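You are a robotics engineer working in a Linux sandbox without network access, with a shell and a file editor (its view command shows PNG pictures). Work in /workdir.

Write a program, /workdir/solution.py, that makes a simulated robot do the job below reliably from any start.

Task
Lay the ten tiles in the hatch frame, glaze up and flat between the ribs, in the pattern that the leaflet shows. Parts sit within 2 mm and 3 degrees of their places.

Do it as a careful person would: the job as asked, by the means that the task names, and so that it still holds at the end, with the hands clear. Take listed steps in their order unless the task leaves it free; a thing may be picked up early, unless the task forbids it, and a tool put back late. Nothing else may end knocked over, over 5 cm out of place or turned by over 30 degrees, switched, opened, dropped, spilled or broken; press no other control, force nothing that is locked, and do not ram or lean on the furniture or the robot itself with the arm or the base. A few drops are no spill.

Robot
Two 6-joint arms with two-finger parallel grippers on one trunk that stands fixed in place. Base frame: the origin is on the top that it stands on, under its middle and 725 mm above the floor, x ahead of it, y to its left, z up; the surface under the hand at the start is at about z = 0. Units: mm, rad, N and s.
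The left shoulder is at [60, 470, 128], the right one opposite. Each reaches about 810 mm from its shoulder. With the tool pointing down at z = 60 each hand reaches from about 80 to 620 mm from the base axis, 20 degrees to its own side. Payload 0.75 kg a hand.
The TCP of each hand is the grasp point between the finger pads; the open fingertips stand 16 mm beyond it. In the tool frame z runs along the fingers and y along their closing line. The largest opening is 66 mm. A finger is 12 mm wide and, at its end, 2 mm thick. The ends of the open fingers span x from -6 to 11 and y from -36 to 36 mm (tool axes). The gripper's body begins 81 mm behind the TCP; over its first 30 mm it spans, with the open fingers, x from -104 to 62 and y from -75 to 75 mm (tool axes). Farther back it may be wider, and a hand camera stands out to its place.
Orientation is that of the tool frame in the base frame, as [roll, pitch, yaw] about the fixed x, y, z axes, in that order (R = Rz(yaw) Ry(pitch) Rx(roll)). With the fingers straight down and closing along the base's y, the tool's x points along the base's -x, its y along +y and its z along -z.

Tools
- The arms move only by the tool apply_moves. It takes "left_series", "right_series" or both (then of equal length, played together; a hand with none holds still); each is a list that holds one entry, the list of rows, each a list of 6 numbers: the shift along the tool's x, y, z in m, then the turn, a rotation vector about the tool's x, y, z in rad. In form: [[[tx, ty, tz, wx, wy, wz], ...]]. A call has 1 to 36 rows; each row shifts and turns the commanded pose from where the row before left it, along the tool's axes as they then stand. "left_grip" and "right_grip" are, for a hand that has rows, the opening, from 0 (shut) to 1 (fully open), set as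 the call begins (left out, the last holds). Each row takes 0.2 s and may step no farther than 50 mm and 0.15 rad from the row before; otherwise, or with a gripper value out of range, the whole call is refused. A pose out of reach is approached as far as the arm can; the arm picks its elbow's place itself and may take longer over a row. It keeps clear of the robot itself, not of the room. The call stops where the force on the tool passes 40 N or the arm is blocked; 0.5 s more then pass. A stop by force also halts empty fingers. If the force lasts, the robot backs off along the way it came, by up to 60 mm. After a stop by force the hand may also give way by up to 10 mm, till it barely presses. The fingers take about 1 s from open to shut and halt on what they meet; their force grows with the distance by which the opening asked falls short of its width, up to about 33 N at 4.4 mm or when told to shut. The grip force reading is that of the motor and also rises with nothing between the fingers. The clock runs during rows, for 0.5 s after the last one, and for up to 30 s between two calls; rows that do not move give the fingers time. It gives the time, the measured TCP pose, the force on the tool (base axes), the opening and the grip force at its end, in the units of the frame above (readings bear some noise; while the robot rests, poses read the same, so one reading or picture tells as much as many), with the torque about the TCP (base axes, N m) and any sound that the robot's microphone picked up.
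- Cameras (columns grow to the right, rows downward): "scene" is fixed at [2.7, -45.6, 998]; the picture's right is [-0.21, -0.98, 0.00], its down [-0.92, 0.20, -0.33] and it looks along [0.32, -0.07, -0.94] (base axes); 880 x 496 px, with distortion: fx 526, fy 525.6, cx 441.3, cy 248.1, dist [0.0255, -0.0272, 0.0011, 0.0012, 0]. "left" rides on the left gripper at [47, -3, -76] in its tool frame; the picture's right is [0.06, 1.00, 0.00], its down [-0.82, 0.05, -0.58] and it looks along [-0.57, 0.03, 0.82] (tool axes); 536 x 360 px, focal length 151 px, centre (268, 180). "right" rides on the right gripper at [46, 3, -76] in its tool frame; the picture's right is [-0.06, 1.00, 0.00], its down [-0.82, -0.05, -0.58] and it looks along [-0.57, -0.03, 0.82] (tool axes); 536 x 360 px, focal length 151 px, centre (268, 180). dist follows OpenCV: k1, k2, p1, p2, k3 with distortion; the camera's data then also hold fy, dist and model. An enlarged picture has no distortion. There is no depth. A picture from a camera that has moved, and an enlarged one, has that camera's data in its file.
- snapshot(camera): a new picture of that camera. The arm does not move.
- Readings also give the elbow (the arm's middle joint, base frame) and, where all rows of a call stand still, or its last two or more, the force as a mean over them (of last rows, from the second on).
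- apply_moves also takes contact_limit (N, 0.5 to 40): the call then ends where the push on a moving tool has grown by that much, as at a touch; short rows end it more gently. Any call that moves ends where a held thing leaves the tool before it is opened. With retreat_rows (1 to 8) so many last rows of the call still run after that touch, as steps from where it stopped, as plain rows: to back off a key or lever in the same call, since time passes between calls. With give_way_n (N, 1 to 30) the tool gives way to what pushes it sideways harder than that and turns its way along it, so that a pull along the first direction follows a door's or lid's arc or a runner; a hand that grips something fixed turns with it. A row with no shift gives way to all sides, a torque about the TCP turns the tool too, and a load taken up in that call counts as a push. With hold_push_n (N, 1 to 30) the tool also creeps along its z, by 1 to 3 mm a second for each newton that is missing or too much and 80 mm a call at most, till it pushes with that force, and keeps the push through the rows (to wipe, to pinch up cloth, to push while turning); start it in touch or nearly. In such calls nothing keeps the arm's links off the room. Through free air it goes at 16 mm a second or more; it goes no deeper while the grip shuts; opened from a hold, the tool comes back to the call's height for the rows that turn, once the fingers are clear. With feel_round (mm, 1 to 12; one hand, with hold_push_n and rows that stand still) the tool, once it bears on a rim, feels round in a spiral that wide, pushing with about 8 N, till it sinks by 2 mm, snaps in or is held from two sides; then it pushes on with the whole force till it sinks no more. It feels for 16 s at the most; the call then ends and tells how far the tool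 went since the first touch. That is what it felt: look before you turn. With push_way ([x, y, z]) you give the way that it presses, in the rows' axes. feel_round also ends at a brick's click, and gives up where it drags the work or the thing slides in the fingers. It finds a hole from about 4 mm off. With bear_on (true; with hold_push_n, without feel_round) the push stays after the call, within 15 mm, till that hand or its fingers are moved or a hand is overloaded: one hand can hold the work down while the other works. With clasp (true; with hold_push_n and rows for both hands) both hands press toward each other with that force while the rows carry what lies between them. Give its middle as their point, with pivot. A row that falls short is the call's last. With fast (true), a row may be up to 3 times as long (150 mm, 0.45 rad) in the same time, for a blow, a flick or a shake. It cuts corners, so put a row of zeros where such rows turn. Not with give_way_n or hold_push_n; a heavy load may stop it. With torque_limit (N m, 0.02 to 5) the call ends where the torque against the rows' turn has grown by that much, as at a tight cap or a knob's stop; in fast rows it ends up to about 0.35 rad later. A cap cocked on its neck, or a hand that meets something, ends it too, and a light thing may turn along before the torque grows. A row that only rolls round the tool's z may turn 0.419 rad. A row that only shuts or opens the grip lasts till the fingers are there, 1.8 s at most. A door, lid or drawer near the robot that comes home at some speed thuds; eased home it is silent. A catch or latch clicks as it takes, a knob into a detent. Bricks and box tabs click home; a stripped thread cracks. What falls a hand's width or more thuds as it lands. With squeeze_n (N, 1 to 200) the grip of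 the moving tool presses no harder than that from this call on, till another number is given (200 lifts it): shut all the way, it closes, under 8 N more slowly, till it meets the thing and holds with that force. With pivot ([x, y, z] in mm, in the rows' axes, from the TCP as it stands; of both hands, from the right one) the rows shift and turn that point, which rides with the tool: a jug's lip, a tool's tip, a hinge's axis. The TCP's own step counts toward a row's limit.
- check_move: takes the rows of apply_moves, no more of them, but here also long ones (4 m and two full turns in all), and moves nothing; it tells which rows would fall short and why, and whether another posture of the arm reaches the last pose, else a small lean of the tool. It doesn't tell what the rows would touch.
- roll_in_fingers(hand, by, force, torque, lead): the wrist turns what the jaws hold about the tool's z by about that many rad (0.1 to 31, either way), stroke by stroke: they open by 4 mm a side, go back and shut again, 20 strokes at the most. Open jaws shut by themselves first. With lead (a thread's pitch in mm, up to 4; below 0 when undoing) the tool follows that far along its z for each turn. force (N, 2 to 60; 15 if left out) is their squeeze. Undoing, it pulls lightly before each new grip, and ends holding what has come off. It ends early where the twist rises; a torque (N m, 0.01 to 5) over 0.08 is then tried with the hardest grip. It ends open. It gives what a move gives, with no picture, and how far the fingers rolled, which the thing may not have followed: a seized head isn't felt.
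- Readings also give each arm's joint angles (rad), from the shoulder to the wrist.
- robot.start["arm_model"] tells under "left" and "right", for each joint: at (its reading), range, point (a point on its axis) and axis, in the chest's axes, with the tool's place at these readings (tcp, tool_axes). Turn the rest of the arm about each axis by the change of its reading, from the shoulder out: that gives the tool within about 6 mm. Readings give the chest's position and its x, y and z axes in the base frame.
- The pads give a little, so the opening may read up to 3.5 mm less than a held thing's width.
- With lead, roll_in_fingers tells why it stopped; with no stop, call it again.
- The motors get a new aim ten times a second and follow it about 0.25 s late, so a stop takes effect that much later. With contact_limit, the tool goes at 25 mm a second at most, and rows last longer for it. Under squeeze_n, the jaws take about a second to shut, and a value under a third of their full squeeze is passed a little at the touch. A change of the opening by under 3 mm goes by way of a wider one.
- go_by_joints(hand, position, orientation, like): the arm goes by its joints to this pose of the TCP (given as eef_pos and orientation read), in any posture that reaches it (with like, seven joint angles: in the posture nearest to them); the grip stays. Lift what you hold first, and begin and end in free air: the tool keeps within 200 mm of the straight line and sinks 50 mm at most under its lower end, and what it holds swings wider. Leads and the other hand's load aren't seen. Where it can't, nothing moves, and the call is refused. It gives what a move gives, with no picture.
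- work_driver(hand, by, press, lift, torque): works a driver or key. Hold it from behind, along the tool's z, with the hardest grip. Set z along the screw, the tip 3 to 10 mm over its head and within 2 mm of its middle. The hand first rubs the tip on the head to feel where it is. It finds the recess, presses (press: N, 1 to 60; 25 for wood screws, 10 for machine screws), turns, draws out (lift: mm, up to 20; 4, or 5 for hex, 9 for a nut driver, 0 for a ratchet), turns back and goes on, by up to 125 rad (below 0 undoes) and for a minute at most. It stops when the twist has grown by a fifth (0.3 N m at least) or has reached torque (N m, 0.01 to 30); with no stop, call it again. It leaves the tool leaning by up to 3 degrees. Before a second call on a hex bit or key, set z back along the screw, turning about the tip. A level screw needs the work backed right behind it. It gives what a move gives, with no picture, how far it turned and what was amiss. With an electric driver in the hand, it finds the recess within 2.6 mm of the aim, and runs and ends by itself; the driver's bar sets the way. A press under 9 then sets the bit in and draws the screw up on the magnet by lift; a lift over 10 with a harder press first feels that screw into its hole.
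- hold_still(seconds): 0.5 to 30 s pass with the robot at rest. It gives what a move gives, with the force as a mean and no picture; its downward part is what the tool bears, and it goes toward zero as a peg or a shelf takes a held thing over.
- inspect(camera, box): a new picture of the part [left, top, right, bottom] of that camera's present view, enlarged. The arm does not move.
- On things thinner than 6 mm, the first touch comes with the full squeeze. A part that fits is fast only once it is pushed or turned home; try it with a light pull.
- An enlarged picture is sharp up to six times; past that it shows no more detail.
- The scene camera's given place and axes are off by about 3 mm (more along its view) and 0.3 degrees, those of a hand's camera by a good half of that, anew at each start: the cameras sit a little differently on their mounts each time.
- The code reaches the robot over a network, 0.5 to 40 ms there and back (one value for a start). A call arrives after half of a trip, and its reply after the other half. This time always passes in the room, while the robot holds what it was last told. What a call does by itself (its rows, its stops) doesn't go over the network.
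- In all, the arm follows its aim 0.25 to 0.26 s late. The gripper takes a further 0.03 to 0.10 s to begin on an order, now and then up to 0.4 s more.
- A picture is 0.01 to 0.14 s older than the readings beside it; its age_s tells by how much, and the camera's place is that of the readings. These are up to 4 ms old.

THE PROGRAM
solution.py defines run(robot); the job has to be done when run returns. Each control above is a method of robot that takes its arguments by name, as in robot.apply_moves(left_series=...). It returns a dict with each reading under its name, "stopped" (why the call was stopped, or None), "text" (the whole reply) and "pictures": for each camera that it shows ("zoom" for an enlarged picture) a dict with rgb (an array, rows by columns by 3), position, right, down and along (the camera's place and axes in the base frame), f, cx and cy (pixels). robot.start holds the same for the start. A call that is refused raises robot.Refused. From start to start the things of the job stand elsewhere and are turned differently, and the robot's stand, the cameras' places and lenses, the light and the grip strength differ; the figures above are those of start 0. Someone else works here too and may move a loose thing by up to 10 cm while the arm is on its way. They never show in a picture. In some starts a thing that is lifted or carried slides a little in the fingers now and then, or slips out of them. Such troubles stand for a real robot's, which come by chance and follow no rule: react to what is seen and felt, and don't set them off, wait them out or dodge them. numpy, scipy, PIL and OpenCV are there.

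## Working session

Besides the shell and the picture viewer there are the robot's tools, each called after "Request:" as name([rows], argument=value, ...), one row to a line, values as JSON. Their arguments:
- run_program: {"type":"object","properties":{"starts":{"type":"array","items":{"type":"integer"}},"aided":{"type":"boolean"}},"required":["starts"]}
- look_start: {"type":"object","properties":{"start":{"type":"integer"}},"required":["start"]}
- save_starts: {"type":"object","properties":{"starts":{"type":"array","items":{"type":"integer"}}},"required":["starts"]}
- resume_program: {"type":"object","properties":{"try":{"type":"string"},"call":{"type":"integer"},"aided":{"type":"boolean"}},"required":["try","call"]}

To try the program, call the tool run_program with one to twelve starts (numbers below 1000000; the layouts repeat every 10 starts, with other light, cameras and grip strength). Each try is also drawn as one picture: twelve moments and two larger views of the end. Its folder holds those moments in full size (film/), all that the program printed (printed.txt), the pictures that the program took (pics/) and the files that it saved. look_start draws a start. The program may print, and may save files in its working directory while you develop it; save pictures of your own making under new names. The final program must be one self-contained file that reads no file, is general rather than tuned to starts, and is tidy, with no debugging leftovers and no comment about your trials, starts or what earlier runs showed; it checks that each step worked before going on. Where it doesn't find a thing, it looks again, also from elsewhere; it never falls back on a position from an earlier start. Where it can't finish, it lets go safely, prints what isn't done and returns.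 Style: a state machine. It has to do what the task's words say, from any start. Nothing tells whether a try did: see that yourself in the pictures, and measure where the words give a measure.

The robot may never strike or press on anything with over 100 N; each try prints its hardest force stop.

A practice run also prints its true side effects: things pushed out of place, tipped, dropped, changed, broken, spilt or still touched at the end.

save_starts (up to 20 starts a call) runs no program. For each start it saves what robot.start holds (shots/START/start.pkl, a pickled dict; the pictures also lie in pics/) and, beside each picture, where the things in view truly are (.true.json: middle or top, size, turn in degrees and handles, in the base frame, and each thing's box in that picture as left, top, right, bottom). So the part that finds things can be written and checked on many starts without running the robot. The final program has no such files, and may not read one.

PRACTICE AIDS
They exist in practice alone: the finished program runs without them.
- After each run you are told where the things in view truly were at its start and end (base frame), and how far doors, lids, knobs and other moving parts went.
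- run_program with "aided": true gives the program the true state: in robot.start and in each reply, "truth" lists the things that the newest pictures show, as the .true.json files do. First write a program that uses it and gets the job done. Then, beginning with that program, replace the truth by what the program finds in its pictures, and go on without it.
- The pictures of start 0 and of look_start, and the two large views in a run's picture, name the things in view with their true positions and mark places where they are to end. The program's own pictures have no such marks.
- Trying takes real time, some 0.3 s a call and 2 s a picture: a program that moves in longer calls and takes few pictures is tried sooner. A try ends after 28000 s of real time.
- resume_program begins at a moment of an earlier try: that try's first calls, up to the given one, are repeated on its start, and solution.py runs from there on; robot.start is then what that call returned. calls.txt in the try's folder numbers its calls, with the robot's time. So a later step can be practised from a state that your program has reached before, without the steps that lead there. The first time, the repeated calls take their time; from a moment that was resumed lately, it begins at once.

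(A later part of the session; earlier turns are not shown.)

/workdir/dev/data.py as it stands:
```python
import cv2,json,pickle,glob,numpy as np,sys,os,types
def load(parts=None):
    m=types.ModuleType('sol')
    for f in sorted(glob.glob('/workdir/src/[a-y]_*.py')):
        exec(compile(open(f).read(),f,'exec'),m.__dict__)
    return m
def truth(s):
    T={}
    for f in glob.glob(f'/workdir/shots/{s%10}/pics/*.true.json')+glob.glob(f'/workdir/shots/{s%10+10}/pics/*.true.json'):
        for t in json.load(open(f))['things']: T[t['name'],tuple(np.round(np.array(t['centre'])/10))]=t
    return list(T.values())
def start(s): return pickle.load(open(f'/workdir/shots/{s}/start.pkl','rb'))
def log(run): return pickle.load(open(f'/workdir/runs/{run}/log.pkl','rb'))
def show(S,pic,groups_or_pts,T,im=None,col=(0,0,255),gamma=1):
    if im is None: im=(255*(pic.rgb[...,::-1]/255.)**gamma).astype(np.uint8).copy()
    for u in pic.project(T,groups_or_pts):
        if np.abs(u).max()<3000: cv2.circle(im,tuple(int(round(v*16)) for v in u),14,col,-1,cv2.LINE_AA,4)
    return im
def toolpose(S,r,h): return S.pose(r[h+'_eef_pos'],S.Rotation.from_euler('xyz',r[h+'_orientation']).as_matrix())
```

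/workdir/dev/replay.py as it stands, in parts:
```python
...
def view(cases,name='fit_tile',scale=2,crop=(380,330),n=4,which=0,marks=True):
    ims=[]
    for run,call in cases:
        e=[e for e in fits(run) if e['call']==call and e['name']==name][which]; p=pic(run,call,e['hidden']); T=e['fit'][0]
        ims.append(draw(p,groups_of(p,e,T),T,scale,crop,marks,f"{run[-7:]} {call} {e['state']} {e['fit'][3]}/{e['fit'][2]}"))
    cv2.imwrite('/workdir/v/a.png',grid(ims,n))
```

```bash
cd /workdir; cat dev/foot.py; cat dev/exp_frame.py; cat dev/replay.py; cat dev/story.py
```

```text
# ======== development logging
import pickle,time,traceback
np.set_printoptions(precision=1, suppress=True, linewidth=200)
FITS=[]; DRIVES=[]; NOW={'call':0,'clock':0,'truth':None,'job':None,'state':''}; OUT=open('log.txt','w'); DEG=np.r_[1,1,1,57.3,57.3,57.3]
def say(*a): print('%4d %5.0f'%(NOW['call'],NOW['clock']),*a,file=OUT,flush=True)
class Proxy:
    def __init__(s,r): s.r=r; s.start=r.start; s.Refused=r.Refused
    def __getattr__(s,n):
        f=getattr(s.r,n)
        def g(**k):
            NOW['call']+=1; r=f(**k); NOW['clock']=r.get('clock',NOW['clock'])
            for h in('left','right'): NOW['force_'+h]=r.get(h+'_force',NOW.get('force_'+h))
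            if r.get('truth'): NOW['truth']=r['truth']
            for p in r.get('pictures',{}).values(): p['call']=NOW['call']
            if r.get('stopped'): say('  STOPPED',r['stopped'])
            for l in r.get('text','').split('\n'):
                if 'sound' in l or 'heard' in l or 'short' in l: say('  TEXT',l[:300])
            return r
        return g
_pi=Picture.__init__
def pi(s,d): _pi(s,d); s.call=d.get('call',0)
Picture.__init__=pi
def wrapfit(name):
    f=globals()[name]
    def g(picture,*a):
        r=f(picture,*a); start=a[1] if name=='fit_tile' else a[0] if name=='fit_frame' else inverse(a[0])
        FITS.append(dict(name=name,call=picture.call,state=NOW['state'],hidden=np.packbits(picture.hidden),args=[[tuple(t) for t in x] if isinstance(x,list) else x for x in a],fit=tuple(r),slot=SLOTS.index(NOW['job'].slot) if NOW['job'].slot else -1,mount=NOW['job'].arm.mount,camera=NOW['job'].arm.camera(),truth=NOW['truth'],q=NOW['job'].arm.q,arm=NOW['job'].arm.name))
        say('   ',name[4:],'%d/%d'%(r.agree,r.seen),'moved',twist_of(inverse(start)@r.pose)*DEG); return r
    globals()[name]=g
for n in ('fit_tile','fit_frame','fit_fingers'): wrapfit(n)
_offset=offset
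def offset(c,p,g):
    r=_offset(c,p,g)
    if NOW['state']!='check': say('   offset %.2f %.1f %.1f'%r,twist_of(inverse(g)@p)*DEG)
    return r
_surprise=surprise
def surprise(T,E,S):
    r=_surprise(T,E,S)
    if r>10: say('   surprise %.1f'%r,twist_of(inverse(E)@T)*DEG,'sd',np.sqrt(np.diag(S))*DEG)
    return r
def true_tile(job):
    if not NOW['truth']: return ''
    T=NOW['truth']; T=T['things'] if isinstance(T,dict) else T
    F=[t for t in T if 'frame' in t['name']]; tiles=[t for t in T if 'tile' in t['name']]
    if not F or not tiles: return ''
    F=flat(*F[0]['centre'][:2],np.radians(F[0]['yaw']))@pose((0,-8.5,0))
    if F[:3,0]@job.world.frame[:3,0]<0: F=F@pose((0,8.5,0))@flat(0,0,np.pi)@pose((0,-8.5,0))
    G=F@slot_pose(job.slot); t=min(tiles,key=lambda t:apart(pose(t['centre']),G))
    return 'TRUE %s tilt %s z %s at %s'%(job.slot.colour,t['tilt'],t['foot_top_z'],carry(inverse(G),t['centre'])[:2])
_drive=Arm.drive
def drive(self,q,*a,**k):
    q0=self.q.copy(); tr=self.friction.state.copy(); _drive(self,q,*a,**k); DRIVES.append((NOW['call'],NOW['state'],self.name,q0,q,self.q.copy(),tr))
    A,B,C=(self.chain.forward(x)[0] for x in (q,self.q,q0)); say('      drive',self.name[0],A[:3,3]-C[:3,3],'miss',B[:3,3]-A[:3,3],'at',self.hand()[:3,3],'gap',self.gap)
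Arm.drive=drive
_rub=Arm.rub
def rub(self,target,strokes):
    _rub(self,target,strokes); say('      rubbed: hand-target',-self.error(target)[:3],'force',NOW.get('force_'+self.name))
Arm.rub=rub
_settle=Arm.settle
def settle(self,target,*a,**k):
    e=self.error(target); r=_settle(self,target,*a,**k); say('     settle' if r else '     BLOCKED',e*DEG,'->',self.error(target)*DEG); return r
Arm.settle=settle
_ml=Job.measure_laid
def measure_laid(self):
    r=_ml(self); say('   verdict %d %.1f %.1f %.1f'%(r[2],*_offset(self.slot.colour,r[0],self.goal))); return r
Job.measure_laid=measure_laid
def wrapstate(n):
    f=getattr(Job,n)
    def g(self):
        NOW['job']=self; NOW['state']=n; extra=''
        if n=='approach': extra='%s %s <%s> %s r=%.0f direct=%s width %s grip %s'%(self.slot,self.arm.name,self.tile.colour,self.tile.place[:3,3],apart(self.tile.place,self.arm.shoulder),self.direct,self.grip.width,twist_of(self.grip.hand)*DEG)
        if n in('carry_over','set_down','lay'): extra='hand in tile %s gap %.1f'%(twist_of(inverse(self.held))*DEG,self.arm.gap)
        if n=='topple': extra='foot %s height %s'%(twist_of(self.standing[0])*DEG,self.standing[1])
        if n in('topple','approach','grasp') and NOW['truth']: extra+=' ODD %s'%[(t['name'][:6],t['centre'],t['yaw'],t['tilt']) for t in (NOW['truth']['things'] if isinstance(NOW['truth'],dict) else NOW['truth']) if t['tilt']>3 and 'tile' in t['name']]
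        if n in('calibrate','list_tiles'): extra='loose %d frame %s'%(len(self.world.loose),twist_of(self.world.frame)*DEG)
        say(n.upper(),extra)
        try: r=f(self)
        except Halted: raise
        except Exception: say('EXCEPTION',traceback.format_exc()); print(traceback.format_exc()[-500:]); raise
        if n=='list_tiles':
            T=NOW['truth']; T=(T['things'] if isinstance(T,dict) else T) or []
            say('   LISTED',[(t.colour,*np.round(t.place[:2,3]).astype(int).tolist()) for t in self.world.loose])
        if n=='revisit': say('   REVISITED',self.slot.colour,self.slot.x,self.slot.y,self.arm.name)
        if n=='check': say('  ',true_tile(self),'rubs',self.rubs[self.slot],'->',r.__name__,'SEATED' if self.slot in self.seated else 'NO')
        return r
    g.__name__=n; setattr(Job,n,g)
for n in 'list_tiles seek_tile survey calibrate choose approach grasp set_down carry_over seek_frame lay set_back check revisit recover review finish rub_in turn_over topple let_go'.split():
    if hasattr(Job,n): wrapstate(n)
def run(robot):
    t0=time.time()
    try: Job(Proxy(robot)).run()
    except Exception: say(traceback.format_exc()); print(traceback.format_exc()[-600:])
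    finally: pickle.dump((FITS,DRIVES),open('log.pkl','wb')); say('real %.0f cpu %.0f'%(time.time()-t0,time.process_time()))

# ======== development: spoils the frame's believed pose, blinds the scene camera to it, and sets tiles down on others
RNG=np.random.default_rng(int(time.time())); SP={'blind':False}
TODO={SLOTS[k] for k in (RNG.integers(0,3),RNG.integers(6,10))}; BUMP=[1]
_carry=Job.carry_over
def carry_over(self):
    if self.slot in TODO:
        TODO.discard(self.slot); w=self.world
        for k in range(30):
            a=RNG.uniform(-np.pi,np.pi); F=pose(RNG.uniform(50,100)*np.r_[np.cos(a),np.sin(a),0])@w.frame@flat(0,0,RNG.uniform(-.2,.2)); keep=w.frame; w.frame=F
            if w.best_goal(self.arm,self.slot,Grip(inverse(self.held),self.grip.width))[0]<6: break
            w.frame=keep
        SP['blind']=RNG.random()<.8; say('SPOIL frame',apart(w.frame,keep),SP)
    return _carry(self)
carry_over.__name__='carry_over'; Job.carry_over=carry_over
_spot=Job.spot_frame
def spot_frame(self,plan,doubt):
    r=False if SP['blind'] and doubt is OVERLOOKED else _spot(self,plan,doubt); say('    spot',doubt[0,0],r,twist_of(self.world.frame)*DEG if r else ''); return r
Job.spot_frame=spot_frame
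_free=World.free_place
def free_place(w,arm,taker,colour,grip):
    P=_free(w,arm,taker,colour,grip)
    if BUMP and P is not None and w.loose and len(w.laid)>2:
        t=min(w.loose,key=lambda t:apart(t.place,P))
        if apart(t.place,P)<230:
            for d in np.arange(0,1,.03):
                Q=pose(d*(t.place-P)[:3,3])@P
                if w.room(footprint(colour,Q,-7)).min()==0: break
            if strain(arm,raised(Q@grip.hand,20))<8: BUMP.pop(); say('SPOIL bump',t.colour); return Q
    return P
World.free_place=free_place
from data import *; from plot import *
S=load(); globals().update({k:v for k,v in S.__dict__.items() if not k.startswith('__')})
np.set_printoptions(precision=1, suppress=True, linewidth=200); DEG=np.r_[1,1,1,57.3,57.3,57.3]
_L={}
def fits(run):
    if run not in _L: _L[run]=pickle.load(open(f'/workdir/runs/{run}/log.pkl','rb'))[0]
    return _L[run]
_F={}
def pic(run,call,hidden=None):
    if run not in _F:
        fs=sorted((f for f in glob.glob(f'/workdir/runs/{run}/pics/*.png') if not os.path.basename(f).startswith('000')),key=lambda f:int(os.path.basename(f).split('_')[0]))
        cs=[int(l.split()[0]) for l in open(f'/workdir/runs/{run}/calls.txt') if 'inspect' in l or 'snapshot' in l]; assert len(fs)==len(cs),(len(fs),len(cs)); _F[run]=dict(zip(cs,fs))
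    f=_F[run][call]; d=json.load(open(f[:-3]+'json')); d['rgb']=cv2.imread(f)[...,::-1]
    p=Picture(d); p.call=call
    if hidden is not None: p.hidden=np.unpackbits(hidden)[:p.hidden.size].reshape(p.hidden.shape)>0
    return p
def groups_of(p,e,T):
    if e['name']=='fit_tile':
        return tile_edges(p,T,e['args'][0])
    return frame_edges(p,T,e['args'][2] if len(e['args'])>2 else [])
def draw(p,groups,T,scale=2,crop=None,marks=True,text=''):
    im=cv2.resize(p.rgb[...,::-1].astype(np.uint8),None,fx=scale,fy=scale,interpolation=cv2.INTER_CUBIC); U=[]
    for c in cv2.findContours(cv2.resize(p.hidden.astype(np.uint8),None,fx=scale,fy=scale,interpolation=0),cv2.RETR_LIST,cv2.CHAIN_APPROX_SIMPLE)[0]: cv2.polylines(im,[c],True,(200,200,0))
    for g in groups:
        g=thinned(p,T,g)
        if not len(g.points): continue
        J,i,off,st,seen=cross_edges(p,T,g,3); u=(p.project(T,g.points)+.5)*scale-.5; U.append(u[seen])
        for k in np.nonzero(seen)[0] if marks else ():
            ok=(np.abs(off[i==k])<1.2).any(); cv2.circle(im,tuple(int(round(v*16)) for v in u[k]),18,(0,255,0) if ok else (0,0,255),-1,cv2.LINE_AA,4)
    if crop and U and len(np.vstack(U)):
        U=np.vstack(U); c=(U.min(0)+U.max(0))/2; w,h=crop; x=int(np.clip(c[0]-w/2,0,im.shape[1]-w)); y=int(np.clip(c[1]-h/2,0,im.shape[0]-h)); im=im[y:y+h,x:x+w].copy()
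    cv2.putText(im,text,(3,13),0,.45,(255,0,255)); return im
def view(cases,name='fit_tile',scale=2,crop=(380,330),n=4,which=0,marks=True):
    ims=[]
    for run,call in cases:
        e=[e for e in fits(run) if e['call']==call and e['name']==name][which]; p=pic(run,call,e['hidden']); T=e['fit'][0]
        ims.append(draw(p,groups_of(p,e,T),T,scale,crop,marks,f"{run[-7:]} {call} {e['state']} {e['fit'][3]}/{e['fit'][2]}"))
    cv2.imwrite('/workdir/v/a.png',grid(ims,n))
import sys,re
# story.py run...: one short token per state, one line per slot
for run in sys.argv[1:]:
    L=open(f'/workdir/runs/{run}/log.txt').read().split('\n'); print('==',run,end=''); slot=None; ver='-'; looks=0
    for l in L:
        m=re.match(r' *(\d+) +(\d+) +(.*)',l)
        if not m:
            if l.strip(): print('\n',l[:200],end='')
            continue
        c,t,x=m.groups(); w=x.split()[0] if x.split() else ''
        if w=='APPROACH':
            s=re.search(r"colour='(\w+)', x=(-?\d+), y=(-?\d+), yaw=[\d.]+\) (\w)",x)
            if s.groups()[:3]!=slot: slot=s.groups()[:3]; print('\n%s %ss %s(%s,%s):'%(c,t,*slot),end='')
            print(' A%s%s%s'%(s[4],'^' if 'back>' in x else '',re.search(r'width (\d+)',x)[1] if slot[0] in('red','black') else ''),end='')
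        elif w=='REVISITED': print(' %s%s'%(x.split()[1][:3],x.split()[4][0]),end='')
        elif w=='verdict': v=x.split(); ver=('' if v[1]=='2' else 'n'+v[1]+' ')+v[2]+'/'+v[4]
        elif w=='CHECK':
            if looks: print('(%d)'%looks,end=''); looks=0
        elif w=='offset': looks+=1
        elif w=='BLOCKED': print(' blocked@'+c,end='')
        elif w in('TRUE','rubs'):
            m=re.search(r'tilt (\d+) z \[(-?\d+).0, (\d+)',x); print(' [%s%s%s]'%(ver,'' if not m or m.groups()==('0','8','18') else ' RIDE%s/%s'%(m[1],m[3]),'' if 'SEATED' in x else '?'),end='')
        elif w=='STOPPED': print(' STOP@%s:%s'%(c,'slip' if 'left the tool' in x else re.search(r'\d+ N',x)[0] if ' N' in x else x[20:70]),end='')
        elif w in('SET_DOWN','CARRY_OVER','LAY','SEEK_TILE','SEEK_FRAME','SURVEY','RECOVER','RUB_IN','GRASP','REVIEW','BIAS','SET_BACK','TURN_OVER','TOPPLE','SPOIL','LET_GO'):
            if looks: print('(%d)'%looks,end=''); looks=0
            if w=='REVIEW': print('\n%s %ss'%(c,t),end='')
            print(' '+{'SET_DOWN':'down','CARRY_OVER':'c','LAY':'lay','GRASP':'g','RUB_IN':'rub','BIAS':'*'}.get(w,w.lower()+'@'+c),end='')
        elif w=='real': print('\n',c,t,x)
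```

```bash
cd /workdir; python3 dev/story.py 029_start555553 029_start45128 029_start5123 | cut -c1-420; awk '$1>=90 && $1<=135' runs/029_start555553/log.txt | grep -v drive | cut -c1-200
```

```text
== 029_start555553 survey@0
38 129s yellow(26,0): Al Al seek_tile@42 Al g down Ar g c lay(3) [0.2/-0.2]
88 212s blue(-26,0): Ar g spoil@96 c lay(3) [n1 0.8/3.2 RIDE3/21?] Ar g c lay(3) [n0 0.0/0.0?] Ar g c seek_frame@151 set_back@153 c lay(4) [n1 0.4/1.1?] Ar g c lay(3) [n0 0.0/0.0?] Ar(5) rub [n1 0.3/2.7?] Ar(5) rub [n0 0.0/0.0?] Ar g c seek_frame@224 set_back@226 c lay(2) [n1 0.3/0.3?] Ar(5) rub [n1 4.6/-0.5?] Ar g c lay(3) [n0 0.0/0.0?] Ar(5) rub [n0 0.0/0.0?] Ar g c lay(4) [n1 0.3/2.3?] Ar g c lay(4) [n1 0.5/2.0?] 
410 748s black(-26,65): Ar49 g c seek_frame@422 set_back@424 c seek_frame@426 set_back@428 c seek_frame@430 set_back@432 down survey@439 yelr [1.1/2.0] rub [0.4/0.4] blur [n0 0.0/0.0?] Ar49 g c lay(1) set_back@506 c lay(2) [0.9/1.1?] rub [0.3/0.7]
530 994s red(-26,39): Al49 g down spoil@538 down Ar49 g c lay(4) [n1 2.0/-0.1?] Ar49(3) rub [n1 1.7/-0.3?] Ar49(3) rub [0.8/1.3]
605 1114s red(39,-52): Ar23 g c lay(3) [1.0/1.3?] rub [1.6/-1.9?] rub [1.4/0.8]
650 1181s black(13,-52): Ar49 g c lay(3) [0.3/1.2?] rub [1.1/4.9?] rub [0.3/1.2]
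696 1249s teal(52,52): Al g down Ar g c lay(4) [0.8/1.1?] rub [1.0/0.4]
757 1345s teal(-52,-52): Ar g c lay(3) [0.7/1.2?] rub [1.3/0.4]
793 1394s cream(-78,26): Ar g spoil@804 c seek_frame@806 set_back@808 c seek_frame@810 set_back@812 c seek_frame@814 set_back@816 down survey@823 yelr [0.3/-0.1] blur [n1 2.0/3.3?] blar [0.3/0.8] redr [0.6/0.6] redr [0.4/0.2] blar [0.7/0.8] tear [0.9/0.2] tear [1.4/0.8] Ar g c lay set_back@914 c lay set_back@919 c lay set_back@924 down yelr [0.4/0.1] blur [n1 2.8/5.8?] blar [0.6/1.1] redr [0.5/0.2] redr [0.8/0.2] bla
985 1732s black(13,-52): Ar49(3) rub [0.9/2.2]
997 1752s cream(-78,26): Ar g c lay set_back@1015 c lay set_back@1020 c lay set_back@1025 down yelr [0.5/-0.0] blur [n1 2.0/4.3?] blar [0.5/0.8] redr [0.5/0.0] redr [0.6/0.3] blar [0.7/1.3] tear [0.4/-0.4] tear [0.9/1.1] Ar g c seek_frame@1101 set_back@1103 c lay set_back@1107 c lay set_back@1112 down yelr [0.4/-0.1] blur [n1 1.8/4.6?] blar [n1 1.2/1.9?] redr survey@1140 redr [0.5/0.2] redr [0.7/0.4] blar survey@1186
1237 2219s black(-26,65): Ar49(3) rub [0.5/1.2]
1249 2244s cream(-78,26): Ar g c lay set_back@1265 c lay set_back@1270 c lay(1) set_back@1277 down yelr [0.4/-0.1] blur [n1 1.7/5.0?] blar [1.4/1.9] redr [n1 0.5/0.1] redr [0.3/0.3] blar [0.8/1.0] tear [0.9/0.2] tear [1.6/0.8] Ar g c lay set_back@1353 c lay(1) set_back@1360 c lay(1) set_back@1368 down yelr [0.4/-0.0] blur [n1 2.1/5.1?] blar [1.0/0.4] redr [0.6/0.7] redr [0.4/0.2] blar [0.7/1.1] tear [0.9/0.4] tear [1
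1430 2501s cream(78,-26): Ar g c lay(4) [1.3/-0.5?] rub [0.3/-0.1]
1470 2556s review@1470 yelr [0.4/0.2] blur [n1 3.8/8.4?] blar [0.2/1.0] redr [0.4/0.2] redr [0.8/0.3] blar [0.5/1.1] tear [0.4/-0.3] tear [0.7/0.6] crer [0.3/-0.0]
1532 2626s blue(-26,0): Ar Ar(10) g c lay(4) [0.4/-0.1]
1571 2676s cream(-78,26): Ar g c lay(4) [0.5/-0.0]
1608 2722s review@1608
 1609 2726 real 4635 cpu 619
== 029_start45128 survey@0
28 91s yellow(26,0): Al g down Ar g c lay(3) [0.4/-0.1]
77 161s blue(-26,0): Ar g spoil@85 c seek_frame@87 set_back@89 c lay(3) [n0 0.0/0.0?] Ar(5) rub [n0 0.0/0.0?] Ar(5) g c lay(6) [n0 0.0/0.0?] Ar(5) rub [n0 0.0/0.0?] Ar(5) g c lay(3) [n0 0.0/0.0?] Ar(5) rub [n1 3.6/2.6?] Ar(5) g c lay(4) [n0 0.0/0.0?] Ar(5) rub [n1 3.0/6.8?] Ar(5) g c lay(2) [n1 3.7/2.3?] Ar(5) rub [n0 0.0/0.0?] Ar(5) g c lay(3) [n1 2.1/7.7?] Ar(5) rub [n1 3.9/3.3?] Ar(5) g c lay(4) [n1 0.4/1.6?] Ar g
407 727s black(-26,65): Ar23 g c lay(3) [n0 0.0/0.0 RIDE5/22?] Ar23 Ar23 g blocked@449 Ar23(3) rub blocked@457 [n0 0.0/0.0 RIDE5/22?] Ar23 Ar23(3) rub blocked@474 [n0 0.0/0.0?] Ar23 Ar23 g blocked@496 Ar49 Ar49 g c seek_frame@514 set_back@516 c seek_frame@518 set_back@520 c seek_frame@522 set_back@524 down survey@530 yelr [0.4/-0.1] blur [n1 5.3/3.4?] Ar23 g c lay(2) recover@588 set_back@591 c lay(4) [0.9/0.6?] rub [
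619 1143s red(-26,39): Ar49 g c lay(3) [0.9/0.2]
645 1193s red(39,-52): Al49 g down spoil@655 down Ar23 g c lay(3) [0.5/0.2]
698 1278s black(13,-52): Al23 g down Ar49 g c lay(3) [0.7/1.2?] rub [1.2/2.1?] rub [0.3/1.1]
778 1396s teal(52,52): Al g down Ar g c lay(4) [1.1/0.0]
839 1490s teal(-52,-52): Ar g down Ar g c seek_frame@873 set_back@875 c lay set_back@879 c lay set_back@884 down yelr [0.4/0.2] blur [n0 0.0/0.0?] blar [0.7/0.8] redr [0.7/0.2] redr [0.1/0.3] blar [0.4/1.0] tear [0.3/0.0] Ar g c lay set_back@953 c lay set_back@958 c lay set_back@963 down yelr [0.3/0.1] blur [n0 0.0/0.0?] blar [0.7/0.9] redr [0.7/0.1] redr [0.1/0.2] blar [0.5/1.0] tear [0.4/-0.1] Ar g c lay set_back@1
1261 2113s cream(-78,26): Ar g c lay set_back@1279 c lay set_back@1284 c lay set_back@1289 down yelr [0.4/0.1] blur [1.1/-1.0] blar [0.8/0.8] redr [0.7/-0.1] redr [0.3/0.3] blar [0.5/1.1] tear [0.3/-0.4] Ar g c seek_frame@1359 set_back@1361 c lay set_back@1365 c lay(2) set_back@1375 down yelr [0.4/0.0] blur [2.1/2.4] rub [n1 1.7/2.5?] blar [0.7/0.8] redr [0.7/-0.0] redr [0.3/0.3] blar [0.5/1.1] tear [0.5/-0.3] Ar g c
1739 2892s cream(78,-26): Ar g spoil@1749 c seek_frame@1751 set_back@1754 c seek_frame@1757 set_back@1760 c seek_frame@1763 set_back@1766 down survey@1772 yelr [0.4/0.1] blur [n1 3.5/7.0?] blar [0.7/1.0] redr [0.7/-0.0] redr [0.2/0.2] blar [0.4/1.5] tear [0.3/-0.2] Ar g blocked@1849 Al g down Ar g blocked@1881 blocked@1884 blocked@1887 Ar g blocked@1899 Al g down Ar g blocked@1927 blocked@1930 blocked@1938 Ar g block
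2062 3446s review@2062 yelr [0.3/0.0] blur [n1 2.0/3.2?] blar [0.8/0.7] redr [0.8/0.1] redr [0.2/0.3] blar [0.6/0.8] tear [0.3/0.0] crer [0.5/0.3]
2117 3506s blue(-26,0): Ar Ar(10) g c lay(3) [0.5/0.0]
2147 3542s teal(-52,-52): Ar g c lay(2) [0.5/0.5]
2168 3568s cream(-78,26): Ar g c lay(5) [0.8/-0.2]
2200 3610s review@2200
 2201 3615 real 5738 cpu 777
== 029_start5123 survey@0
26 78s yellow(26,0): Al g down Ar g c lay(4) [0.4/-0.0]
74 145s blue(-26,0): Ar g spoil@88 c STOP@89:slip recover@89 seek_tile@91 Ar Ar g c lay(2) [n0 0.0/0.0?] Ar g c lay(3) [n1 0.5/0.8?] Ar g c lay(4) [n0 0.0/0.0?] Ar(5) rub [n1 0.9/1.8?] Ar(5) rub [n1 1.3/0.2]
189 354s black(-26,65): Ar49 g c recover@202 set_back@204 c seek_frame@206 set_back@208 c lay STOP@211:slip recover@211 seek_tile@214 Ar49(3) rub [n1 4.6/2.7 RIDE11/22?] Ar49(3) rub [n1 4.3/2.8 RIDE11/22?] Ar49(3) g c recover@264 down Ar49 g c lay(2) [0.6/-0.2?] rub [0.8/-0.1]
308 556s red(-26,39): Al49 g down spoil@316 down Ar49 g c lay set_back@343 c lay set_back@348 c lay set_back@353 down yelr [0.1/0.0] blur [n0 0.0/0.0?] blar [0.8/0.5]
381 673s blue(-26,0): Ar Ar(10) g c lay(3) [0.3/0.3]
409 706s red(-26,39): Ar49 g c lay(4) [0.2/0.4]
440 744s red(39,-52): Ar23 g c lay(1) recover@457 set_back@460 c lay(4) [0.9/0.4]
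481 794s black(13,-52): Ar49 g c lay(3) [0.8/1.4?] rub [0.9/1.2]
517 843s teal(52,52): Ar g c lay(3) [0.4/1.6?] rub [0.5/1.5]
553 898s teal(-52,-52): Al g down STOP@567:slip recover@567 seek_tile@570 Ar g c lay(4) [0.5/0.3]
609 988s cream(-78,26): Ar g spoil@622 c seek_frame@624 set_back@626 c seek_frame@628 STOP@629:slip recover@629 seek_tile@631 survey@633 Ar g c lay(3) [0.6/-0.1]
679 1135s cream(78,-26): Ar g c lay(2) [0.3/-0.0]
704 1170s review@704 yelr [0.5/0.0] blur [0.4/-0.0] blar [0.5/1.5] redr [0.5/-0.4] redr [0.8/0.3] blar [n1 0.7/0.2] tear [0.5/0.4] tear [0.5/0.1] crer [0.6/0.3] crer [0.1/0.1]
764 1249s review@764
 765 1255 real 1903 cpu 196
  90   215     tile 107/108 moved [ 0.5 -0.5 -0.8  0.1 -0.1 -0. ]
  90   215 GRASP  ODD []
  92   217     tile 96/96 moved [-0.2  0.5  0.3  0.2  0.1  0.2]
  94   219     tile 100/105 moved [ 0.2 -0.1  0.1  0.2  0.2  0. ]
  96   223 SPOIL frame 53.35945454284822 {'blind': False}
  96   223 CARRY_OVER hand in tile [ -0.2   0.    5.1  -0.2   0.  180. ] gap 48.0
  98   226     tile 99/106 moved [ 0.1 -0.1  0.1  0.  -0.3 -0.2]
  98   226     tile 97/106 moved [ 0.2 -0.1 -0.  -0.  -0.6 -0.2]
  98   226     frame 57/253 moved [-0.2 -3.1 -0.5  0.1  0.2 -2. ]
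  98   226     frame 98/255 moved [ 0.4 -3.8  0.8  0.  -2.1 -0.9]
  98   226     frame 170/237 moved [-0.8  0.4  5.6 -2.3  0.3 -0.1]
  98   226     frame 95/265 moved [ 4.  -2.4  2.7 -0.5 -3.8 -0.6]
  98   226 LAY hand in tile [  -0.3    0.1    5.    -0.2   -0.  -179.9] gap 48.0
 100   230     tile 98/105 moved [ 0.  -0.1  0.   0.   0.  -0.1]
 100   230     tile 98/105 moved [ 0.  -0.1  0.   0.1 -0.  -0.1]
 100   230     frame 161/245 moved [-1.   0.2 -1.   0.   0.  -0.1]
 100   230    offset 1.86 13.9 14.4 [-1.8 -0.6 14.2  0.1  0.4  0.1]
 104   235      settle [-0.1  1.9  0.8  0.4 -0.2 -0.1] -> [ 0.4 -0.   0.4 -0.1 -0.2  0.1]
 105   235     tile 98/105 moved [ 0.  -0.1  0.   0.  -0.  -0.1]
 105   235     tile 98/105 moved [ 0.  -0.1  0.1  0.1  0.  -0.1]
 105   235     frame 158/246 moved [-0.1  0.1  0.   0.2  0.   0.1]
 105   235    offset 0.38 14.4 14.8 [-0.1  0.3 14.6  0.5  0.  -0.1]
 107   237     tile 94/105 moved [ 0.  -0.1 -0.   0.   0.1 -0.1]
 107   237     tile 95/105 moved [ 0.  -0.1 -0.   0.   0.2 -0.1]
 107   237     frame 149/208 moved [ 0.2 -0.2  0.1  0.3 -0.   0.1]
 107   237    offset 0.56 3.3 3.9 [-0.3  0.5  3.6  0.3  0.3  0.2]
 108   239 CHECK 
 111   243     frame 105/230 moved [-0.8  1.  -0.1  0.5 -0.  -0.2]
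 111   243     frame 113/227 moved [ 3.4  2.3 -1.7  0.8 -0.6 -0.8]
 111   243     frame 122/239 moved [-2.2 -2.6  2.9  2.   0.2  0.5]
 111   243     frame 120/237 moved [-2.1 -2.5  3.   1.5 -0.1  0.3]
 111   243     frame 108/225 moved [-0.7 -0.1  3.3 -1.4 -0.9  0.4]
 113   248     frame 136/217 moved [ 2.9  1.  -0.2 -0.   0.3  0. ]
 113   248     tile 98/115 moved [-0.2  0.8  2.2  2.1 -0.6  0.1]
 113   248    verdict 1 0.8 0.9 3.2
 113   248    TRUE blue tilt 3 z [8.0, 21.0] at [-51.2  -1.5] rubs 0 -> choose NO
 113   248 CHOOSE 
 113   248 APPROACH Slot(colour='blue', x=-26, y=0, yaw=0) right <blue> [ 308.7 -101.8    7.7] r=445 direct=True width 49 grip [  0.   0.   5.   0.   0. 180.] ODD []
 115   251     tile 31/59 moved [ 1.2 -1.2  0.  -0.   0.   0.1]
 115   251     tile 62/62 moved [ 2.   0.6  3.5  1.7 -0.1  0.2]
 115   251     tile 62/62 moved [ 3.3  0.5 -3.4  1.8  0.   0.2]
 115   251     tile 62/62 moved [  4.5   0.4 -10.2   2.    0.3   0.3]
 115   251     tile 110/110 moved [-1.7  0.7  8.1 -0.1 -0.8 -2.2]
 115   251     tile 110/110 moved [-0.8  0.9  3.8  2.5 -0.6 -2. ]
 115   251     tile 110/110 moved [ 0.7  0.7 -3.1  2.6 -0.4 -2. ]
 115   251     tile 110/110 moved [  2.1   0.5 -10.    2.8  -0.3  -2. ]
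 115   251     tile 110/110 moved [ 1.2  0.4  8.1 -0.1 -0.8  0.2]
 115   251     tile 110/110 moved [ 1.9  0.6  3.8  2.5 -0.5  0.4]
 115   251     tile 110/110 moved [ 3.2  0.5 -3.1  2.6 -0.4  0.4]
 115   251     tile 110/110 moved [  4.5   0.4 -10.    2.8  -0.2   0.4]
 115   251     frame 153/246 moved [-2.6 -0.2  0.4  0.2 -0.3 -0.1]
 115   251     frame 151/238 moved [-0.1 -3.4  6.4  3.1  0.7  2. ]
 115   251     frame 148/238 moved [-1.6 -3.1  6.4  2.8 -1.1  2.5]
 115   251     frame 155/249 moved [ 1.  -1.8  5.4  2.  -3.5  0.6]
 115   251 GRASP  ODD []
 117   257     tile 90/96 moved [ 0.5  0.7  0.6  0.4  0.  -0.2]
 119   258     tile 100/105 moved [ 0.3  0.   0.1  0.4  0.  -0.1]
 120   260      settle [ 0.5  1.6  0.4  0.4  0.6 -0.2] -> [-0.1  0.4  0.5  0.1  0.7  0. ]
 121   260     tile 97/106 moved [-0.  -0.1 -0.1  0.4  0.1 -0. ]
 123   263 CARRY_OVER hand in tile [ -0.2   0.    4.7  -0.3   0.  180. ] gap 48.1
 125   264     tile 97/106 moved [ 0.1 -0.   0.2  0.2 -0.  -0.2]
 125   264     tile 95/106 moved [ 0.  -0.   0.3  0.4 -0.1 -0.2]
 125   264     frame 172/257 moved [-2.3 -0.8  0.3 -0.2 -0.4 -0.1]
 125   264     frame 173/257 moved [ 0.4 -0.2  6.9 -0.7  0.7 -1.5]
 125   264     frame 176/257 moved [ 0.2  0.6  7.  -2.1  0.9 -1.5]
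 125   264     frame 176/257 moved [ 0.3  0.6  6.9 -2.1  1.  -1.4]
 125   264 LAY hand in tile [  -0.3    0.1    4.5    0.2   -0.2 -179.8] gap 48.1
 127   269     tile 98/106 moved [ 0.  -0.   0.2  0.2  0.2 -0.1]
 127   269     tile 97/106 moved [-0.   0.   0.3  0.4  0.3 -0.1]
 127   269     frame 161/252 moved [-0.3 -0.4 -0.2  0.5  0.1 -0.1]
 127   269    offset 0.81 14.5 15.5 [-0.7 -0.3 15.   0.7  0.5  0.3]
 129   271     tile 100/106 moved [ 0.  -0.   0.   0.2  0.4 -0.1]
 129   271     tile 97/106 moved [-0.   0.   0.1  0.5  0.5 -0. ]
 129   271     frame 143/204 moved [ 0.  -0.1 -0.   0.1  0.  -0. ]
 129   271    offset 0.89 2.7 3.1 [-0.8 -0.3  2.9  0.1  0.3 -0.2]
 131   274      settle [-0.   0.8  1.3  0.2 -0.2  0.2] -> [-0.3  0.   0.3  0.1 -0.2 -0.2]
 132   274     tile 99/106 moved [ 0.  -0.   0.1  0.2  0.4 -0.1]
 132   274     tile 98/106 moved [-0.   0.   0.1  0.5  0.5 -0. ]
 132   274     frame 150/213 moved [ 0.2  0.1  0.1  0.1 -0.   0.2]
 132   274    offset 0.35 3.6 3.9 [ 0.3 -0.3  3.8  0.3  0.1 -0. ]
 133   275 CHECK 
```

```bash
cd /workdir; cat src/a_geom.py; cd dev; cat > t.py <<'EOF'
from replay import *
view([('029_start555553',98),('029_start555553',125)],name='fit_frame',scale=1.5,crop=None,n=2,which=2)
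EOF
python3 t.py
```

```text
"""Lays ten tiles in the hatch frame in the leaflet's pattern.

The scene camera tells roughly where things lie. Every grasp and every release is then aimed with
the hand's own camera, by fitting the known outlines of tile, frame and fingers to its pictures.
Units: mm, rad, s. Poses are 4 x 4 matrices; a twist is [shift, rotation vector].
"""
from collections import namedtuple
from copy import copy
from itertools import product

import cv2
import numpy as np
from scipy.ndimage import gaussian_filter1d, grey_opening, maximum_filter1d
from scipy.spatial.transform import Rotation

# ---------------------------------------------------------------- the job

# Tile and frame axes: origin under the middle, x along the long side, z up.
# The frame's y points to its orange tab.
THICK = 10.0
GLAZES = {"yellow": (49, 49), "blue": (49, 49), "black": (49, 23), "red": (49, 23),
          "teal": (101, 49), "cream": (101, 49)}
# A tile that has fallen on its face shows its bare back, and goes by "red back" and the like.
SIZES = {**GLAZES, **{colour + " back": size for colour, size in GLAZES.items()}}
ROUNDING = 1.45  # of a tile's top edges
BORDER = 5.05  # from a square tile's side to its white line
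FLOOR, RIDGE, RIM = 8.4, 12.0, 13.4
CREST, WALL = 11.0, 11.7  # heights of a rib's light line, and of the top of the rim's inner wall
INNER = (103.1, 77.1)
OUTER = (109.0, 83.0)
RIBS = [((-52, -26), (-52, 78)), ((0, -78), (0, 78)), ((52, -78), (52, 26)),
        ((26, -78), (26, -26)), ((-52, 26), (104, 26)), ((-104, -26), (52, -26)),
        ((-52, 52), (0, 52))]

# The places, in the leaflet's order.
Slot = namedtuple("Slot", "colour x y yaw")
QUARTER = np.pi / 2
SLOTS = [Slot("yellow", 26, 0, 0), Slot("blue", -26, 0, 0),
         Slot("black", -26, 65, 0), Slot("red", -26, 39, 0),
         Slot("red", 39, -52, QUARTER), Slot("black", 13, -52, QUARTER),
         Slot("teal", 52, 52, 0), Slot("teal", -52, -52, 0),
         Slot("cream", -78, 26, QUARTER), Slot("cream", 78, -26, QUARTER)]


def glaze_name(colour):
    return colour.split()[0]


# ---------------------------------------------------------------- poses

def turn(vector):
    return Rotation.from_rotvec(vector).as_matrix()


def turn_of(matrix):
    return Rotation.from_matrix(matrix).as_rotvec()


def pose(position=(0, 0, 0), rotation=np.eye(3)):
    T = np.eye(4)
    T[:3, :3], T[:3, 3] = rotation, position
    return T


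def flat(x, y, yaw, z=0.0):
    return pose((x, y, z), turn((0, 0, yaw)))


def raised(T, height):
    return pose((0, 0, height)) @ T


def inverse(T):
    return pose(-T[:3, :3].T @ T[:3, 3], T[:3, :3].T)


def twist(x):
    return pose(x[:3], turn(x[3:]))


def twist_of(T):
    return np.r_[T[:3, 3], turn_of(T[:3, :3])]


def adjoint(T):
    """Turns a twist in a thing's axes into one in those of a part that it carries at T."""
    R = T[:3, :3].T
    return np.block([[R, R @ np.cross(np.eye(3), T[:3, 3]).T], [0 * R, R]])


def carry(T, points):
    return np.asarray(points, float) @ T[:3, :3].T + T[:3, 3]


def yaw_of(T):
    return np.arctan2(T[1, 0], T[0, 0])


def wrapped(angle):
    return (angle + np.pi) % (2 * np.pi) - np.pi


def level(T, z=0.0):
    return flat(*T[:2, 3], yaw_of(T), z)


def apart(A, B):
    """Distance of two poses, seen from above."""
    return np.linalg.norm(A[:2, 3] - B[:2, 3])


def slot_pose(slot):
    return flat(slot.x, slot.y, slot.yaw, FLOOR)


def corners(half, z=0.0):
    return np.array([[a * half[0], b * half[1], z] for a, b in ((-1, -1), (1, -1), (1, 1), (-1, 1))])


def outline(half, z=0.0):
    points = corners(half, z)
    return list(zip(points, np.roll(points, -1, 0)))


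def along(segments, step, inset=0.0):
    """Evenly spaced points on line segments, with the segments' directions."""
    points, ways = [], []
    for a, b in segments:
        a, b = np.array(a, float), np.array(b, float)
        way = (b - a) / np.linalg.norm(b - a)
        a, b = a + inset * way, b - inset * way
        count = max(1, round(np.linalg.norm(b - a) / step))
        points += [a + (b - a) * (k + 0.5) / count for k in range(count)]
        ways += [way] * count
    return np.array(points), np.array(ways)


# ---------------------------------------------------------------- pictures

class Picture:
    """A picture with its lens. `hidden` marks the pixels that the fingers cover."""

    def __init__(self, data):
        self.rgb = np.asarray(data["rgb"], np.float32)
        self.f = np.array([data["f"], data.get("fy", data["f"])])
        self.centre = np.array([data["cx"], data["cy"]]) - 0.5
        self.dist = data.get("dist")
        u, _, vt = np.linalg.svd(np.array([data["right"], data["down"], data["along"]]).T)
        self.place = pose(data["position"], u @ vt)
        self.hidden = np.zeros(self.rgb.shape[:2], bool)

    def grey(self):
        """The colour of the light: that of the picture's least coloured parts."""
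        light = (self.rgb[::5, ::5].reshape(-1, 3) / 255) ** 2.2
        light = light[(light.min(1) > 0.04) & (light.max(1) < 0.9)]
        shares, grey = light / light.mean(1, keepdims=True), np.ones(3)
        for limit in (0.3, 0.15, 0.08):
            near = shares[np.abs(shares - grey).max(1) < limit]
            grey = np.median(near, 0) if len(near) else grey
        return grey

    def project(self, T, points):
        """Pixels of the points of a thing whose pose in the camera's axes is T."""
        X = carry(T, points)
        u = np.clip(X[..., :2] / np.maximum(X[..., 2:], 1.0), -8, 8)
        if self.dist is not None:
            k1, k2, p1, p2, k3 = self.dist
            x, y = u[..., 0], u[..., 1]
            r2 = x * x + y * y
            held = np.minimum(r2, 1.5)
            gain = 1 + held * (k1 + held * (k2 + held * k3))
            u = np.stack([x * gain + 2 * p1 * x * y + p2 * (r2 + 2 * x * x),
                          y * gain + 2 * p2 * x * y + p1 * (r2 + 2 * y * y)], -1)
        return u * self.f + self.centre

    def sample(self, pixels):
        """Colours at a 2-d array of pixels; NaN where nothing is seen."""
        image = np.where(self.hidden[..., None], np.float32(np.nan), self.rgb)
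        return cv2.remap(image, pixels.astype(np.float32), None, cv2.INTER_LINEAR,
                         borderMode=cv2.BORDER_CONSTANT, borderValue=(np.nan,) * 3)
```

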